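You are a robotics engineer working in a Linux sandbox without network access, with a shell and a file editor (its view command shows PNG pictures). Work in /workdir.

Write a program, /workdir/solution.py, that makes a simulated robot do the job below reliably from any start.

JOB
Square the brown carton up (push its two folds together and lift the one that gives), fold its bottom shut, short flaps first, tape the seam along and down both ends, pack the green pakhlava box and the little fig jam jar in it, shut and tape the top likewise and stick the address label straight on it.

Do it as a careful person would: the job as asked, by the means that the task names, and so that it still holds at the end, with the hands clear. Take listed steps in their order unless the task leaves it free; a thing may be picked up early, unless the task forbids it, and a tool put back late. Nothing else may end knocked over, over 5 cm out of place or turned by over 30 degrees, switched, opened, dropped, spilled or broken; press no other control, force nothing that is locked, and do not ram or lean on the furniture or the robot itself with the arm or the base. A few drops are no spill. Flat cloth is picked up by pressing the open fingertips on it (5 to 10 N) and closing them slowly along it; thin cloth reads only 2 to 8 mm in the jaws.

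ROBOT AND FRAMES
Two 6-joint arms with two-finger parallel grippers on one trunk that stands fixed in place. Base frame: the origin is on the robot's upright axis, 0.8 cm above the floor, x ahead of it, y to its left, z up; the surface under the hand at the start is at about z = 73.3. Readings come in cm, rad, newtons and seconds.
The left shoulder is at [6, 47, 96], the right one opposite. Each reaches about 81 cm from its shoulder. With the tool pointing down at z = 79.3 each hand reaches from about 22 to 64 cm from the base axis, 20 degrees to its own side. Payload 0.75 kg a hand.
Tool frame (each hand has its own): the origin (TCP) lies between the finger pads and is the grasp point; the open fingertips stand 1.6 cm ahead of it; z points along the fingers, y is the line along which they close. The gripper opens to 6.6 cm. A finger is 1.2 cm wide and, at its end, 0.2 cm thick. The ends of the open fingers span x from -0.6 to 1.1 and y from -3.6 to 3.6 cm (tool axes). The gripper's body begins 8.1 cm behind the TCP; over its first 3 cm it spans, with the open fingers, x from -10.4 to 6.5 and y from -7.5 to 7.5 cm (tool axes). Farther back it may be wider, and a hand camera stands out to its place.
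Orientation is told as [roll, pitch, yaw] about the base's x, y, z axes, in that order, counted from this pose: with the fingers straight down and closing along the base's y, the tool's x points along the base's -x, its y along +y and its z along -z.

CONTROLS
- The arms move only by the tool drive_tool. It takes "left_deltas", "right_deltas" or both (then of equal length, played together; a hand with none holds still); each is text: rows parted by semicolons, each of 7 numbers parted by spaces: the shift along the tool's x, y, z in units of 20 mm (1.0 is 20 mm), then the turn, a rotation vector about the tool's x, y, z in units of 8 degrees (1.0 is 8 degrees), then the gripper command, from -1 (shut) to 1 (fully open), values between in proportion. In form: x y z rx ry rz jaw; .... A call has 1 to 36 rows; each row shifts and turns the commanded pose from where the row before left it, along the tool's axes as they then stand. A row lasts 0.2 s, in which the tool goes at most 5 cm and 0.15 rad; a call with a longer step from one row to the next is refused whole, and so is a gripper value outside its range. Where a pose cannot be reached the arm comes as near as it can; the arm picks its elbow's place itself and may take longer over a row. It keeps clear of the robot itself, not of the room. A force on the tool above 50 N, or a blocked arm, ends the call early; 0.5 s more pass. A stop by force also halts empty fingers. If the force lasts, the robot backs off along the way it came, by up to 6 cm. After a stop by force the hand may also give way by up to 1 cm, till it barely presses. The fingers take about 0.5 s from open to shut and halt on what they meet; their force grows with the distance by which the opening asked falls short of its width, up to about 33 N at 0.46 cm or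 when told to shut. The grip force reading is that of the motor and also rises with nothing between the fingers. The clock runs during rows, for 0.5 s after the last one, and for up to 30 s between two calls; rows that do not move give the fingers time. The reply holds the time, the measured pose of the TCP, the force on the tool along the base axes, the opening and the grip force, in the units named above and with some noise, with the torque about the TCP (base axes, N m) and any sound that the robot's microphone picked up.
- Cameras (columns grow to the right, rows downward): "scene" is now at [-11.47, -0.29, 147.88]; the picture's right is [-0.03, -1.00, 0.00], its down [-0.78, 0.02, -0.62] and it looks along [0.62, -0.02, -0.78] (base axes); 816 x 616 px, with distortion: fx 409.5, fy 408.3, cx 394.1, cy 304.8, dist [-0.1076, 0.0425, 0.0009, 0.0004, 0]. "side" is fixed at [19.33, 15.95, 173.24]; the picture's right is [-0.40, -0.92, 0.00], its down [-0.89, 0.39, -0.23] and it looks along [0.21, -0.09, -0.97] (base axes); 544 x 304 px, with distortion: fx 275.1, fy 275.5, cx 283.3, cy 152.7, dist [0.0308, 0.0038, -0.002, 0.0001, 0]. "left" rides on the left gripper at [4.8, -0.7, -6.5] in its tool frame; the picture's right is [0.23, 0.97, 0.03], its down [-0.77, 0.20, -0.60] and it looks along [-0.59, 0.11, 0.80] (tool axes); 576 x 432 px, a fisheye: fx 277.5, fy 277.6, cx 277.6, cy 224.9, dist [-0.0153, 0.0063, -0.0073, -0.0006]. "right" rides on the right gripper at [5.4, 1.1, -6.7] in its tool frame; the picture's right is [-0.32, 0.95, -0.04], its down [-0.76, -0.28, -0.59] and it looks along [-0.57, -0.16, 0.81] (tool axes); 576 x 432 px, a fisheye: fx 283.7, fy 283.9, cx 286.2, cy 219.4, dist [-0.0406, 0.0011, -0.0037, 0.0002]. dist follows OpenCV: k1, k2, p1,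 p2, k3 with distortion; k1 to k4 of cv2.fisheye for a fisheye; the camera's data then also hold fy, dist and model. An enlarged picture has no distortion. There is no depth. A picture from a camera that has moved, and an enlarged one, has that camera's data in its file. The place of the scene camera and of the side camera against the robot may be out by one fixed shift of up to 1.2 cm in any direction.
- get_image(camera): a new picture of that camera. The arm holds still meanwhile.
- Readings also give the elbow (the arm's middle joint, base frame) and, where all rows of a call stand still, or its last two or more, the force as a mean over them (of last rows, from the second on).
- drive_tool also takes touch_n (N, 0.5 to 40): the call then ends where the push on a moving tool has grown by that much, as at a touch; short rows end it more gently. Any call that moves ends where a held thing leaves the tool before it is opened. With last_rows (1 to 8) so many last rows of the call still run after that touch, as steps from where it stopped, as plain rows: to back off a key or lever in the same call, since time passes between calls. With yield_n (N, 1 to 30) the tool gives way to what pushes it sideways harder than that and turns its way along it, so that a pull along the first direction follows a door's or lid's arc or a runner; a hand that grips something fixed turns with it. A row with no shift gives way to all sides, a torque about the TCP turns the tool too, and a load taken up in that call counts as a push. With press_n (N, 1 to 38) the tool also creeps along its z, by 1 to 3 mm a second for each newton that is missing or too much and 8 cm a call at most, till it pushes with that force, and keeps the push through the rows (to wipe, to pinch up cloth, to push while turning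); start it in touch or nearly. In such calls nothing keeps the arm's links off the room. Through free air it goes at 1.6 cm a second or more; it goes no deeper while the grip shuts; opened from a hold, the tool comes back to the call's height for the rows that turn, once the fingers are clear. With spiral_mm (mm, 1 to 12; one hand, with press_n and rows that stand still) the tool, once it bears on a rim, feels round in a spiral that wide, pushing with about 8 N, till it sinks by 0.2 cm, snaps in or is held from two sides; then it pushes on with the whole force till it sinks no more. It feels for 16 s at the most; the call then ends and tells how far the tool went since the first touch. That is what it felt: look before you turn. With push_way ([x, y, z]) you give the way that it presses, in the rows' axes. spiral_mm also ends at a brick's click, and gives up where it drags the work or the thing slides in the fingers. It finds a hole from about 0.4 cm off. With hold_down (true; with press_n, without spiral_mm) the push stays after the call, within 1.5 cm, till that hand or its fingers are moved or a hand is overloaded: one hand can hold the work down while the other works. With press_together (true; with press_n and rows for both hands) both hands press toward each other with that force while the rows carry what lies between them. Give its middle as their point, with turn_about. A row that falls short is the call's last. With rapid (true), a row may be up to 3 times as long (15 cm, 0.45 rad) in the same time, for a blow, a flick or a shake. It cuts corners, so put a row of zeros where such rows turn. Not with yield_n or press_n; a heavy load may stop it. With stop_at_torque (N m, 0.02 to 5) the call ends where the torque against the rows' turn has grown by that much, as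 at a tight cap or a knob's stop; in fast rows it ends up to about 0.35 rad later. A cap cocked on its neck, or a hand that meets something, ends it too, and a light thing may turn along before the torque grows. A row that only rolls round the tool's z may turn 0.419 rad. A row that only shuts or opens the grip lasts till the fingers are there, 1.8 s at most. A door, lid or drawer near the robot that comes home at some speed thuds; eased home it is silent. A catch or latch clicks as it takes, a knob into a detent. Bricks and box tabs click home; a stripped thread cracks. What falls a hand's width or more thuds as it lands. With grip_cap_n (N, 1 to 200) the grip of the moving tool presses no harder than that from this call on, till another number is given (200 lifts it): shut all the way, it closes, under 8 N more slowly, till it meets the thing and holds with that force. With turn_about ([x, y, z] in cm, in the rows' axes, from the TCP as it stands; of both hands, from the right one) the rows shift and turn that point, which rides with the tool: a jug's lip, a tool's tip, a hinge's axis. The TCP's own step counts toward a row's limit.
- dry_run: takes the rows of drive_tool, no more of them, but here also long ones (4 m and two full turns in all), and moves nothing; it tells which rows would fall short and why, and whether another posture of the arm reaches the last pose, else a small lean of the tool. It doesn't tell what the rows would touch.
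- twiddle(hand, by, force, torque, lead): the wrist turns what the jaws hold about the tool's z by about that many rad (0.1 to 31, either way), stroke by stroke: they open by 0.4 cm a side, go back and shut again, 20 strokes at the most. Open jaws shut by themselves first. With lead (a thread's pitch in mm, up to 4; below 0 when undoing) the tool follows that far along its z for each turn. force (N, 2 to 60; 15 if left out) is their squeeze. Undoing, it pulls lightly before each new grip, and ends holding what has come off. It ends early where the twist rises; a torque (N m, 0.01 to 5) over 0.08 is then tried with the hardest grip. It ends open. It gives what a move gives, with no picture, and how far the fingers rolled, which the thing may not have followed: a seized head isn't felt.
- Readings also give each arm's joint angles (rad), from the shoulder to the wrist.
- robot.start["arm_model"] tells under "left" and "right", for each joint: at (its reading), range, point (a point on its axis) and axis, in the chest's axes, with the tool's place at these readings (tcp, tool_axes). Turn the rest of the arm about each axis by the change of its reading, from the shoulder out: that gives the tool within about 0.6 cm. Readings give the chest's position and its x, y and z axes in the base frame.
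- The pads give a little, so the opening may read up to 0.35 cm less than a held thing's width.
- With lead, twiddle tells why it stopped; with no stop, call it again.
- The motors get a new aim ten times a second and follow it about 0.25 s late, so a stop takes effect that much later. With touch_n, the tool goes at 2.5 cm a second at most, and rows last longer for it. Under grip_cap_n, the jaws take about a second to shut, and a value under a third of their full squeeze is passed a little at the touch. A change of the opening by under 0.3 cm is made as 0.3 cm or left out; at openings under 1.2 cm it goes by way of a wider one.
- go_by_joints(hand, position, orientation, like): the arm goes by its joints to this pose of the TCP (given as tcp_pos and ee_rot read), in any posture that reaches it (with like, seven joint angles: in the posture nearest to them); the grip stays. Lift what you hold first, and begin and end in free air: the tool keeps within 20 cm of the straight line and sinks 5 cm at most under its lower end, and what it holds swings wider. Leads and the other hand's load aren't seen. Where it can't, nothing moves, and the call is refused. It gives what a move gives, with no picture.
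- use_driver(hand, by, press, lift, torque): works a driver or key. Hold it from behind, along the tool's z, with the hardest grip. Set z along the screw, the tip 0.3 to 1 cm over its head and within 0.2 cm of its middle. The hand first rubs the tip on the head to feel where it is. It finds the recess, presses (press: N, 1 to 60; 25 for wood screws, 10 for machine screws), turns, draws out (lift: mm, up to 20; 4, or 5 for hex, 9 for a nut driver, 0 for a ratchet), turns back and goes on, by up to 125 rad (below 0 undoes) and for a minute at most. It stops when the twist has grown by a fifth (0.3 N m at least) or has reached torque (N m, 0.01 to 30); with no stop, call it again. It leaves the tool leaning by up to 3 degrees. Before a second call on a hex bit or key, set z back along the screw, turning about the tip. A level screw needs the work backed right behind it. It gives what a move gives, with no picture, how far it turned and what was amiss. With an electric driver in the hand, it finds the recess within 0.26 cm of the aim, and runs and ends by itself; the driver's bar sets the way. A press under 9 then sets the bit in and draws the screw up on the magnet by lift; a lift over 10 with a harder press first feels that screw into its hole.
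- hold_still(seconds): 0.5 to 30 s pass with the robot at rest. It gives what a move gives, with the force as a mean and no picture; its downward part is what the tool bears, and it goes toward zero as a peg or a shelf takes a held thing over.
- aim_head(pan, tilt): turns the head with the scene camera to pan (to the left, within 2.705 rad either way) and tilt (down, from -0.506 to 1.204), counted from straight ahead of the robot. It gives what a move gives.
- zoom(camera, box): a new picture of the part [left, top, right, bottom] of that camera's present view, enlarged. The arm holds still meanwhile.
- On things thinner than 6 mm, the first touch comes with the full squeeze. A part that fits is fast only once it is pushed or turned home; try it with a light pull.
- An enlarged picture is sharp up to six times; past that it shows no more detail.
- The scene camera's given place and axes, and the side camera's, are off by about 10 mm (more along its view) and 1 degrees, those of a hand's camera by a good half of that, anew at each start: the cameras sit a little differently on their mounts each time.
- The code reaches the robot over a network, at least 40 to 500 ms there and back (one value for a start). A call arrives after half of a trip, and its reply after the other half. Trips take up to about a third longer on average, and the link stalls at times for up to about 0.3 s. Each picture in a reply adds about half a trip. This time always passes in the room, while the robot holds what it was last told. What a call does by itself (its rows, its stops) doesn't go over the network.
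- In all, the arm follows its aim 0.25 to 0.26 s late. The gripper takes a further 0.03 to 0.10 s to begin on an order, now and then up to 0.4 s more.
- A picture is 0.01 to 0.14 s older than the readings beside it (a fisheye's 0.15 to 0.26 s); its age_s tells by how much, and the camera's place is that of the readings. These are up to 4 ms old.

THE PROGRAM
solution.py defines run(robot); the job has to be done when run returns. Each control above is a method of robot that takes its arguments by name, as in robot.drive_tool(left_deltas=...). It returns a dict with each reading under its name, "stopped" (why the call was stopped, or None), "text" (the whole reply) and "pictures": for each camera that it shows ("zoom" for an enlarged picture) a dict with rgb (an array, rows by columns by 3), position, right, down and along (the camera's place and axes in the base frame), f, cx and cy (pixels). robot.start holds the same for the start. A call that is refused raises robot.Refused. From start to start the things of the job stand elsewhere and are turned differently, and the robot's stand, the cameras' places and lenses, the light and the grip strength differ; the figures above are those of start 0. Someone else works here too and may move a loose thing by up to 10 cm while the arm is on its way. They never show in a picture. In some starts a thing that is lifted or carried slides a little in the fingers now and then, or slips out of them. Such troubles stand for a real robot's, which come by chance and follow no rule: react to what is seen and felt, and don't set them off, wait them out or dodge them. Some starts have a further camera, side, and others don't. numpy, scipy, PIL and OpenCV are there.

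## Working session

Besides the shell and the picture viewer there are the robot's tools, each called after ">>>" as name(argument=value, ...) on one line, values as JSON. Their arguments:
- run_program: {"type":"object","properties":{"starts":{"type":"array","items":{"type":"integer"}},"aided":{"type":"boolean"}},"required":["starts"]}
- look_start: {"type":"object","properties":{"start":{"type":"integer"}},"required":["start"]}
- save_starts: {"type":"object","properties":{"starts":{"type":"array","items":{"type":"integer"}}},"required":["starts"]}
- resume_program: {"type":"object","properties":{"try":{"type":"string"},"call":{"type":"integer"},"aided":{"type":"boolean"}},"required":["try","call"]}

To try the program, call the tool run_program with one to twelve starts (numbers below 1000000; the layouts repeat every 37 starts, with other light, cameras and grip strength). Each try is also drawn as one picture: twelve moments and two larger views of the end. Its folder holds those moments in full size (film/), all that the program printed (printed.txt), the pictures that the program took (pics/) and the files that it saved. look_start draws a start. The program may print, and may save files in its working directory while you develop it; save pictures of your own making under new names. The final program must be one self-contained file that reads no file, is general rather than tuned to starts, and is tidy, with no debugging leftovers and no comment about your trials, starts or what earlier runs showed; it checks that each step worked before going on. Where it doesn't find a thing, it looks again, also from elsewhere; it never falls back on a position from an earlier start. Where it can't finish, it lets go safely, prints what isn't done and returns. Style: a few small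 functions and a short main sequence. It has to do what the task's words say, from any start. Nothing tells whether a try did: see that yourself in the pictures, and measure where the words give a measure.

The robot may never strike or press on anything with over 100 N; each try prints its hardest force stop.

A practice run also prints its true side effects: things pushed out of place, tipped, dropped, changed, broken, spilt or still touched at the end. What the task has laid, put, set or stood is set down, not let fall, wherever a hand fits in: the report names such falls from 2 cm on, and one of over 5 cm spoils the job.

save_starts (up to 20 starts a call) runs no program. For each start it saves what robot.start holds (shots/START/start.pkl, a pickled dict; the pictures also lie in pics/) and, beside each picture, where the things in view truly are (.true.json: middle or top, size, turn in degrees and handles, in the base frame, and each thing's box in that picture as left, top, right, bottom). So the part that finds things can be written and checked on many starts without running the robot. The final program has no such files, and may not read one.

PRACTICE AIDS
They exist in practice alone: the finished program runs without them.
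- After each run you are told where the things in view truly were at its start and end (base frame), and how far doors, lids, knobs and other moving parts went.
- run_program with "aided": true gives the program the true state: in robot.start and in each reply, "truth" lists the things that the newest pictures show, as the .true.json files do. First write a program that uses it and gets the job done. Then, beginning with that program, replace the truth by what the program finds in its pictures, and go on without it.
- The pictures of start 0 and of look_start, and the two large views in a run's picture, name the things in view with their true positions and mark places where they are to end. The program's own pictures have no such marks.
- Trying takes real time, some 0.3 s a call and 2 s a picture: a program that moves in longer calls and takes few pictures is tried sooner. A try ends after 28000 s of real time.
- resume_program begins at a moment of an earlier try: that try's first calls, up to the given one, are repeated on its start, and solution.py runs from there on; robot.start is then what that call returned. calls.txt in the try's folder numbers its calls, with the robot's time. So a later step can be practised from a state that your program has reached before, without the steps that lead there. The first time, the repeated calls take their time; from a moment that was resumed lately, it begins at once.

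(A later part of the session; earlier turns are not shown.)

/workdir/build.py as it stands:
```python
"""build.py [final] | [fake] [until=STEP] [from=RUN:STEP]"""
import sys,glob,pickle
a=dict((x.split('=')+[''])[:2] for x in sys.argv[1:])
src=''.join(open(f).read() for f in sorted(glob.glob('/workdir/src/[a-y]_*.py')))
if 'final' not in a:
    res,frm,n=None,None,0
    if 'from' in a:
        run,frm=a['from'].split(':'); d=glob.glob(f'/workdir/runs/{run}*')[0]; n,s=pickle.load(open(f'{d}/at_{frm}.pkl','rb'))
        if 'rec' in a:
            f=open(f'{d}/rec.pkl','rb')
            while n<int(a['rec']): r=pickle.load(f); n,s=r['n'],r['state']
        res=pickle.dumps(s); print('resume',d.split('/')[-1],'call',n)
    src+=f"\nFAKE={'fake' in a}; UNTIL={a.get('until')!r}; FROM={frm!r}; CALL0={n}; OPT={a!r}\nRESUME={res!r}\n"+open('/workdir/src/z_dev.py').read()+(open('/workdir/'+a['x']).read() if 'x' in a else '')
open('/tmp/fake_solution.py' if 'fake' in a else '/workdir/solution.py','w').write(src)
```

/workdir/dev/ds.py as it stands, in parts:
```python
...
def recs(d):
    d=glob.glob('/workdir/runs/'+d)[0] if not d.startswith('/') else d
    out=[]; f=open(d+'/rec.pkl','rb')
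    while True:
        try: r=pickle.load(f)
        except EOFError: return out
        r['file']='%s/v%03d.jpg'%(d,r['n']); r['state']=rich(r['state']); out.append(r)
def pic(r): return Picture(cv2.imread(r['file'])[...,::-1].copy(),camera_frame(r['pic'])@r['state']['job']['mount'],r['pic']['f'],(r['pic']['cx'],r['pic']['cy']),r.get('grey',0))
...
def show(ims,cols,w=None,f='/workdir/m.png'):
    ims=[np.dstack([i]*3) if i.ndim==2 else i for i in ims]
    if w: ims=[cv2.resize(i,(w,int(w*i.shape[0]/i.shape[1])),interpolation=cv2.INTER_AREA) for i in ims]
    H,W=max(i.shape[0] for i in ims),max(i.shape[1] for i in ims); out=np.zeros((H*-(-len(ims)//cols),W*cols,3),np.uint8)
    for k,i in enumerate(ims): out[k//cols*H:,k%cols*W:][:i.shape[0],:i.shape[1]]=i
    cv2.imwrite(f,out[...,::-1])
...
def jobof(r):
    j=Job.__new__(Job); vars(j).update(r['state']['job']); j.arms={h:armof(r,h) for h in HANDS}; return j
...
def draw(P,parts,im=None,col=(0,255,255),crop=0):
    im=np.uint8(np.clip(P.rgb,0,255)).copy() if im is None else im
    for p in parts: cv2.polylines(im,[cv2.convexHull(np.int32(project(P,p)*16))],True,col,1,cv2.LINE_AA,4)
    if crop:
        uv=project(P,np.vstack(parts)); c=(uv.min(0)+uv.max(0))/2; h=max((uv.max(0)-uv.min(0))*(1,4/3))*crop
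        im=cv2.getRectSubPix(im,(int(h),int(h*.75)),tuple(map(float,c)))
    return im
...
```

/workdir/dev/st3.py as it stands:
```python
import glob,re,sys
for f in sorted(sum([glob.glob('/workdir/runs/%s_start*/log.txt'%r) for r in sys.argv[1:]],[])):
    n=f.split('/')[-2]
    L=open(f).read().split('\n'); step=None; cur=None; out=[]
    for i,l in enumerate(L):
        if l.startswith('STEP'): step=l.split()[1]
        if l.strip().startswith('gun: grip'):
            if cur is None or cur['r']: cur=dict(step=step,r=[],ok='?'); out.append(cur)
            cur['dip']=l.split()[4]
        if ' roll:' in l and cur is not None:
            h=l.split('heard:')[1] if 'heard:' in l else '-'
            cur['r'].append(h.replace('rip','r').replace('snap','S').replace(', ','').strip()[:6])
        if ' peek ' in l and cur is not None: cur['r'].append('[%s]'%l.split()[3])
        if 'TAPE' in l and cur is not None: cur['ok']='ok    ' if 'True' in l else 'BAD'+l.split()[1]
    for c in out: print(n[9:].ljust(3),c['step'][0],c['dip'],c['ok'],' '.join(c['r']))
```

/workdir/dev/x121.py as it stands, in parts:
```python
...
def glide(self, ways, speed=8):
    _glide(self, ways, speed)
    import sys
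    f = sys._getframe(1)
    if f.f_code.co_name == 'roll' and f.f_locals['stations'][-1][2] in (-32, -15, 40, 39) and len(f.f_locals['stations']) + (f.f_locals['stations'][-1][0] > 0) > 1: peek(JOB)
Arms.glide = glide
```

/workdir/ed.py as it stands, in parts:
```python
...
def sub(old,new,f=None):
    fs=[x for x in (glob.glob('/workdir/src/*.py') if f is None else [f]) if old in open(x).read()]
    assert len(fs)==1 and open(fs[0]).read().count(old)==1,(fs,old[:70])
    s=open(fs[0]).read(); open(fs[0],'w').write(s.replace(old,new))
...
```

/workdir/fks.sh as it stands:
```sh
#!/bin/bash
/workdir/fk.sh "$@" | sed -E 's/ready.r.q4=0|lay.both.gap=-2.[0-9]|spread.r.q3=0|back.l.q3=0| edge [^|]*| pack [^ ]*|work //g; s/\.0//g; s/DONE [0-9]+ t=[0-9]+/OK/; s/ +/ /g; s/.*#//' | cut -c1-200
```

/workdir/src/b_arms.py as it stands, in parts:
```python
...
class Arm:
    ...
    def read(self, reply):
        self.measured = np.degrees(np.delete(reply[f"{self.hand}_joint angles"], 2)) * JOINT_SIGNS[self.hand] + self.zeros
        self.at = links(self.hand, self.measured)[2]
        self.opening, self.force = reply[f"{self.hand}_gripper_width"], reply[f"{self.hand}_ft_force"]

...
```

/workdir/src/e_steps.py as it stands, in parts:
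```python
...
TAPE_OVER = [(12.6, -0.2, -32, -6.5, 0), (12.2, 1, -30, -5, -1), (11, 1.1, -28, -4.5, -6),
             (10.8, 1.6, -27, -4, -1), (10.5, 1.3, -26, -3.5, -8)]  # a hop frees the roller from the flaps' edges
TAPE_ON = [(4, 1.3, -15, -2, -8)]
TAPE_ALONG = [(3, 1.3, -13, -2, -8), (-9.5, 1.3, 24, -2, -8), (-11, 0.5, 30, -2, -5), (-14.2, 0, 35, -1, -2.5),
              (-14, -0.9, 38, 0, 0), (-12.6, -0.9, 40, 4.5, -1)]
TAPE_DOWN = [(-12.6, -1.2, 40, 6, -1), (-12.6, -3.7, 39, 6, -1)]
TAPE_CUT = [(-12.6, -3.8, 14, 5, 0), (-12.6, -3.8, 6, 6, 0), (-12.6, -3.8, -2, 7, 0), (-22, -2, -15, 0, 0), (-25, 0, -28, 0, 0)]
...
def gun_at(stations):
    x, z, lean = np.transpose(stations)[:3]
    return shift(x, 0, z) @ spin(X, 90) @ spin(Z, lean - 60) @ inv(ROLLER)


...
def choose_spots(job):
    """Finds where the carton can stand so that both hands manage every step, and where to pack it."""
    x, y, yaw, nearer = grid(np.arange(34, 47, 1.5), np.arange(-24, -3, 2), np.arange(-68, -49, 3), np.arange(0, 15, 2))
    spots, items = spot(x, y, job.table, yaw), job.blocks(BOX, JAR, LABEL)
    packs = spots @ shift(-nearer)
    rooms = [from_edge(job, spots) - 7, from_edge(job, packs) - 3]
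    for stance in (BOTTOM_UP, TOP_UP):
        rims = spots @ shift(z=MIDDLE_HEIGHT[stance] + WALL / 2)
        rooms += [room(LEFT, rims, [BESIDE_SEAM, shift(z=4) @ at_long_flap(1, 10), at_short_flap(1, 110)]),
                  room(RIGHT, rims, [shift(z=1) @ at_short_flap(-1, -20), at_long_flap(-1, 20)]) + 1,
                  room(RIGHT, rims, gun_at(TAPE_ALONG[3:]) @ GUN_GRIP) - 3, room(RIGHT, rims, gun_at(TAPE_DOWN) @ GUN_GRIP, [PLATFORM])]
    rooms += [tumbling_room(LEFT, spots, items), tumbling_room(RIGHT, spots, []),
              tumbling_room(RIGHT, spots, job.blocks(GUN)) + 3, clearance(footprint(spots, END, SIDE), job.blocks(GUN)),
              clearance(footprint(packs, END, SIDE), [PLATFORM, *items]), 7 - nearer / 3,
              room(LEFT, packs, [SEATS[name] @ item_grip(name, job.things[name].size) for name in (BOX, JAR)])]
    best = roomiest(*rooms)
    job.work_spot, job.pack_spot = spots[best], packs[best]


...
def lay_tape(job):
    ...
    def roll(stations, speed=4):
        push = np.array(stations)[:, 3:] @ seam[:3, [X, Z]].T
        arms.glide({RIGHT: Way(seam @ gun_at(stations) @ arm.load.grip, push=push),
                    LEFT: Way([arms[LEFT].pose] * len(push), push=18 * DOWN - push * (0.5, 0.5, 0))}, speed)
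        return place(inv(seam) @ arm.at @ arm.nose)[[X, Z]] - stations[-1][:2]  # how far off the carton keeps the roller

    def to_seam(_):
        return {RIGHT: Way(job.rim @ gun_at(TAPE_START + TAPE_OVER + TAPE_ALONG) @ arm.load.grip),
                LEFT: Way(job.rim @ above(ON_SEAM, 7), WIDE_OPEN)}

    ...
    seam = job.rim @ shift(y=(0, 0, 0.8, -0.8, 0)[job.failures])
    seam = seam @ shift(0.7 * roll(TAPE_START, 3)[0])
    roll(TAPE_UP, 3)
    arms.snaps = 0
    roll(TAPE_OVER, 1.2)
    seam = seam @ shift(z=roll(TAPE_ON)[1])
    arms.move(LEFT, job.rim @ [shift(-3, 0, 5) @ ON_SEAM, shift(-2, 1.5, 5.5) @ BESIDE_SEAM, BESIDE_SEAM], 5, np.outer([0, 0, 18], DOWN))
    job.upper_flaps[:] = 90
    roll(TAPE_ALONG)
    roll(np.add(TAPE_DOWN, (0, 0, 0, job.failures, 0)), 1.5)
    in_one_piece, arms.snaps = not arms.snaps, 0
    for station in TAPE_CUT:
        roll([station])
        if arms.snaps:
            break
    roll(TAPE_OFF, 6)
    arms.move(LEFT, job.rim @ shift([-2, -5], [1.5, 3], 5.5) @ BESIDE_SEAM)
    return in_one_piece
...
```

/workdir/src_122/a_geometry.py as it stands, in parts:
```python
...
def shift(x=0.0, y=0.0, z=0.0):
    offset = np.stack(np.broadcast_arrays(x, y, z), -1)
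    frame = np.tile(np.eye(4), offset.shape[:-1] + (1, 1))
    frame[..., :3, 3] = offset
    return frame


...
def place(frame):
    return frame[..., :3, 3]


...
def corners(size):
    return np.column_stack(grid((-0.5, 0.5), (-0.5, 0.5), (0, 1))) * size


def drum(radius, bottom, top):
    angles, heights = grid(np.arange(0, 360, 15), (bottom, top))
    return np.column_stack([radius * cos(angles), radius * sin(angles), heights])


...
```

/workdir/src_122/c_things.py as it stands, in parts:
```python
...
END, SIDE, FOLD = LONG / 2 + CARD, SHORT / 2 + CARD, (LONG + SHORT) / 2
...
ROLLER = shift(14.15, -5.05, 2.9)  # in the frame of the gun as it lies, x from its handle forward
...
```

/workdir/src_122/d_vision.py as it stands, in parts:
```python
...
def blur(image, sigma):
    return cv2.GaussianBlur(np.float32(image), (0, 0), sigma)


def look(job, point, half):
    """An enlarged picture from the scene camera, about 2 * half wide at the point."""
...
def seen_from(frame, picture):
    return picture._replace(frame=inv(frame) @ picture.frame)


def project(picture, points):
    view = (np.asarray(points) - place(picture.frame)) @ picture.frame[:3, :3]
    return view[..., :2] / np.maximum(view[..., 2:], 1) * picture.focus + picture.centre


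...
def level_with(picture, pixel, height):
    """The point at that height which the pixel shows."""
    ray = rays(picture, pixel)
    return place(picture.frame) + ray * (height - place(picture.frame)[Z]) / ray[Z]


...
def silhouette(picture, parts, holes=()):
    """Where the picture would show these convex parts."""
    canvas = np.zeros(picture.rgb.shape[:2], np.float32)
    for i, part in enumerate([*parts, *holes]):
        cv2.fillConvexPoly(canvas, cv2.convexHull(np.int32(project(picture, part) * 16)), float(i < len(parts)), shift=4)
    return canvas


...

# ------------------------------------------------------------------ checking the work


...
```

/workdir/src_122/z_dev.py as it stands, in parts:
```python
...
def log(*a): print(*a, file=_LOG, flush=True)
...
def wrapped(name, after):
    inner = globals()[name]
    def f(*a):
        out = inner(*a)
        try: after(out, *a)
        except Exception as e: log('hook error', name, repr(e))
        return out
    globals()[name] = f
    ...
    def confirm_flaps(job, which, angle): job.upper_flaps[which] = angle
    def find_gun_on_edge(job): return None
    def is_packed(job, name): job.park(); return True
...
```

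View /workdir/m.png

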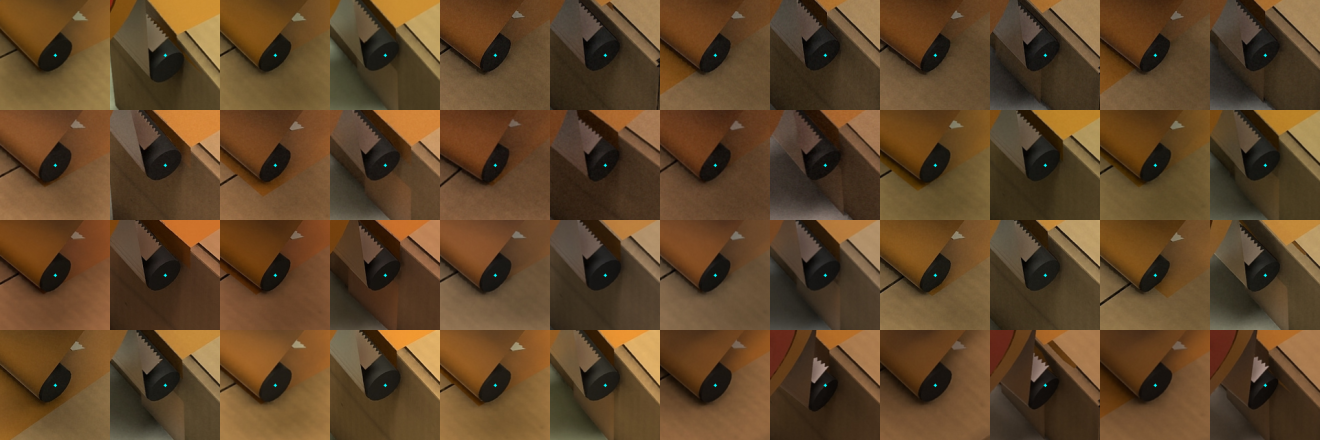

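```bash
cd /workdir && cat > /tmp/e.py <<'EOF'
from ed import *
sub('''# ------------------------------------------------------------------ checking the work
''', '''def roller_beside_seam(job):
    """How far the roller runs beside the seam on the carton's top, by its black end; 0 if that does not show."""
    arm, half_width = job.arms[RIGHT], place(ROLLER)[Z]
    end = inv(job.rim) @ arm.at @ arm.nose @ shift(z=half_width)
    picture = seen_from(job.rim, look(job, place(job.rim @ end), 17))
    pixel, dark = project(picture, place(end)), -np.log(np.clip(picture.rgb / job.grey, 0.15, 0.5))[..., 0]
    offset, contrast = match(dark, silhouette(seen_from(end, picture), [drum(1.2, 0, 0)]), pixel, 0, 151, 5, 70)
    return level_with(picture, pixel + offset, 1.35)[Y] + half_width if contrast > 0.8 else 0


# ------------------------------------------------------------------ checking the work
''')
sub('''TAPE_ALONG = [(3, 1.3, -13, -2, -8), (-9.5, 1.3, 24, -2, -8), (-11, 0.5, 30, -2, -5), (-14.2, 0, 35, -1, -2.5),
              (-14, -0.9, 38, 0, 0), (-12.6, -0.9, 40, 4.5, -1)]
TAPE_DOWN = [(-12.6, -1.2, 40, 6, -1),''', '''TAPE_ALONG = [(3, 1.3, -13, -2, -8), (-7.5, 1.3, 25, -2, -8)]
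TAPE_ROUND = [(-9.5, 1.3, 27, -1.5, -8), (-11, 0.5, 30, -1.5, -5), (-14.2, 0, 35, -1, -2.5), (-14, -0.7, 38, 0, 0), (-12.6, -0.7, 40, 4.5, -1)]
TAPE_DOWN = [(-12.6, -1, 40, 6, -1),''')
sub('gun_at(TAPE_ALONG[3:])', 'gun_at(TAPE_ROUND[2:])')
sub('TAPE_START + TAPE_OVER + TAPE_ALONG)', 'TAPE_START + TAPE_OVER + TAPE_ALONG + TAPE_ROUND)')
sub('''    roll(TAPE_ALONG)
''', '''    for stations in (TAPE_ALONG, TAPE_ROUND):
        seam = seam @ shift(y=-roller_beside_seam(job))
        roll(stations)
''')
EOF
PYTHONPATH=. python3 /tmp/e.py; cat > /tmp/v.py <<'EOF'
exec(open('/workdir/dev/ds.py').read())
import re
_m=match
def match(*a):
    o=_m(*a); print('   off',o[0],'c %.2f'%o[1],end=' '); return o
for d in glob.glob('/workdir/runs/119*')+glob.glob('/workdir/runs/120*')+glob.glob('/workdir/runs/122_start164'):
    T={int(m[0]):np.array(eval(m[1])) for m in re.findall(r'peek (\d+) TRUE (\S+)',open(d+'/log.txt').read())}
    for r in recs(d):
        if r['kind']=='peek' and r['n'] in T and -11<T[r['n']][0]<9:
            job=jobof(r); P=pic(r); look=lambda *a:P._replace(rgb=blur(P.rgb,1))
            print(T[r['n']],'%.2f'%roller_beside_seam(job), P.focus/norm(place(P.frame-job.rim)))
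EOF
python3 /tmp/v.py; sed -i 's/    def find_gun_on_edge(job): return None/    def find_gun_on_edge(job): return None\n    def roller_beside_seam(job): return 0/' src/z_dev.py; ./fks.sh
```

```text
   off [-25  -6] c 1.09 [7.7 0.2 1.3] 0.51 23.854611383058767
   off [-15  -6] c 1.07 [ 2.9 -0.1  1.3] 0.46 23.439788350685767
   off [-15  -4] c 1.08 [ 1.9 -0.1  1.3] 0.54 23.323735764320404
   off [-6 -3] c 1.03 [-3.9 -0.4  1.3] 0.30 22.778376795986382
   off [  6 -14] c 0.86 [-10.4  -0.8   1.3] -0.17 22.035411929465027
   off [-23  -4] c 1.11 [ 7.  -0.7  1.3] 0.14 23.706116645373523
   off [-15   3] c 1.06 [ 2.4 -0.2  1.3] 0.39 23.4428776983344
   off [-12   3] c 1.05 [ 1.1 -0.2  1.3] 0.42 23.221305300938802
   off [-6  7] c 0.63 [-4.6 -0.9  1.2] 0.00 22.689015409747086
   off [ 19 -16] c 0.84 [-10.5  -0.8   1.1] -0.19 22.043506202765574
   off [-14  -5] c 1.11 [2.5 0.6 1.4] 0.65 23.614016976635504
   off [-28 -13] c 1.13 [1.6 1.4 1.5] 1.58 23.689283934303607
   off [-5  0] c 1.10 [1.7 0.8 1.4] 1.11 23.97530206438312
0 43,-14/-59| 43,-14/-59| OK 
1 43,-16/-59| 43,-14/-59| OK 
2 41.5,-12/-56| 41.5,-12/-56| OK bshort.r.q2=0 
3 43,-14/-59| 43,-14/-59| OK 
4 43,-14/-59| 43,-14/-59| OK jar.l.addre=0.1 
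5 40,-12/-56| 40,-12/-56| OK square.l.q5=0 jar.l.q3=0 
6 43,-14/-59| 43,-14/-59| OK 
7 43,-14/-59| 43,-14/-59| OK 
8 40,-10/-53| 40,-10/-53| OK bshort.r.q2=0 blong.r.q2=0 
9 43,-14/-59| 43,-14/-59| OK 
10 40,-12/-56| 40,-12/-56| OK box.l.littl=0.2 
11 43,-14/-59| 43,-14/-59| OK square.l.q1=0 
12 40,-12/-56| 40,-12/-56| OK btape.r.q3=0 jar.l.q3=0 ttape.r.q3=0 
13 43,-14/-59| 43,-14/-59| OK 
14 40,-14/-59| 40,-14/-59| OK 
15 43,-14/-59| 43,-14/-59| OK 
16 37,-12/-53| 40,-12/-56| OK 
17 40,-12/-56| 40,-12/-56| OK 
18 43,-14/-59| 43,-14/-59| OK 
19 43,-14/-59| 43,-14/-59| OK btape.r.q3=0 jar.l.q3=0 ttape.r.q3=0 
```

```bash
cd /workdir && grep "CAL" runs/118_start124/log.txt runs/122_start124/log.txt; grep peek runs/122_start124/log.txt | sed -n '3p;8p'; cat > /tmp/v.py <<'EOF'
exec(open('/workdir/dev/ds.py').read())
ims=[]
for d,ns in (('120*',(215,222)),('122_start124',None)):
    R=[r for r in recs(d) if r['kind']=='peek']
    for r in ([r for r in R if r['n'] in ns] if ns else R[2:3]):
        job=jobof(r); P=seen_from(job.rim,pic(r))
        ims.append(draw(P,[corners((2*END,2*SIDE,0))+(0,0,0.1),corners((2*END,0,0))+(0,0,.1)])[100:700,100:])
show(ims,3,520)
EOF
python3 /tmp/v.py
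```

```text
runs/118_start124/log.txt:CAL cam -0.23,0.28,-1.09,0.25,0.64,0.66 -2.60,0.10,-0.40,3.43,-1.32,-1.04 -1.31,-0.08,-0.05,1.54,1.77,-0.48
runs/122_start124/log.txt:CAL cam -0.21,0.28,-0.92,0.21,0.63,0.68 -2.65,0.12,-0.42,3.46,-1.31,-1.03 -1.27,0.01,-0.06,1.47,1.79,-0.13
     peek 208 TRUE 2.8,0.2,1.3 lean -17 tilt -1 steer -1  READ 2.9,-0.1,0.9 lean -16 tilt 0 steer -1  carton -0.4,0.4,-0.5/1 90
     peek 382 TRUE 1.8,-0.0,1.4 lean -19 tilt -1 steer -0  READ 2.3,-0.3,1.1 lean -17 tilt 0 steer 0  carton -0.2,0.4,-0.4/0 90
```

View /workdir/m.png

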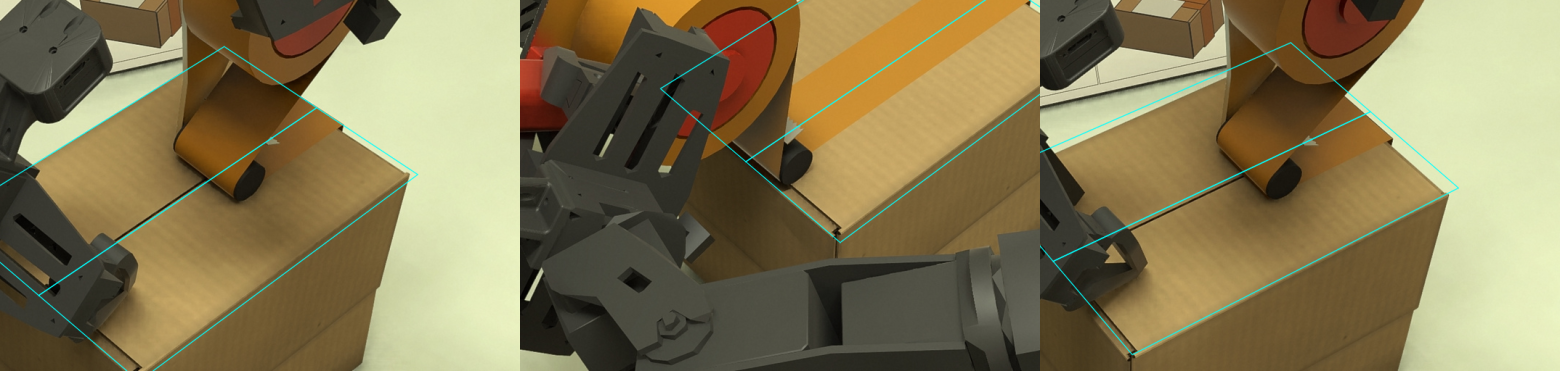

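```bash
cd /workdir && sed -i 's/half_width if contrast > 0.8 else 0/half_width if contrast > 0.7 else 0/' src/d_vision.py && sed -i 's/(-32, -15, 40, 39)/(-32, -15, 25, 40, 39)/' dev/x121.py && cat >> dev/x121.py <<'EOF'
wrapped('roller_beside_seam', lambda out, job: log('  BESIDE %.1f' % out))
EOF
sed -i "s/^        if 'TAPE' in l and cur is not None: cur\['ok'\]/        if 'BESIDE' in l: cur['r'].append('<%s>'%l.split()[1])\n&/" dev/st3.py; python3 build.py x=dev/x121.py
```

```text
(no output)
```

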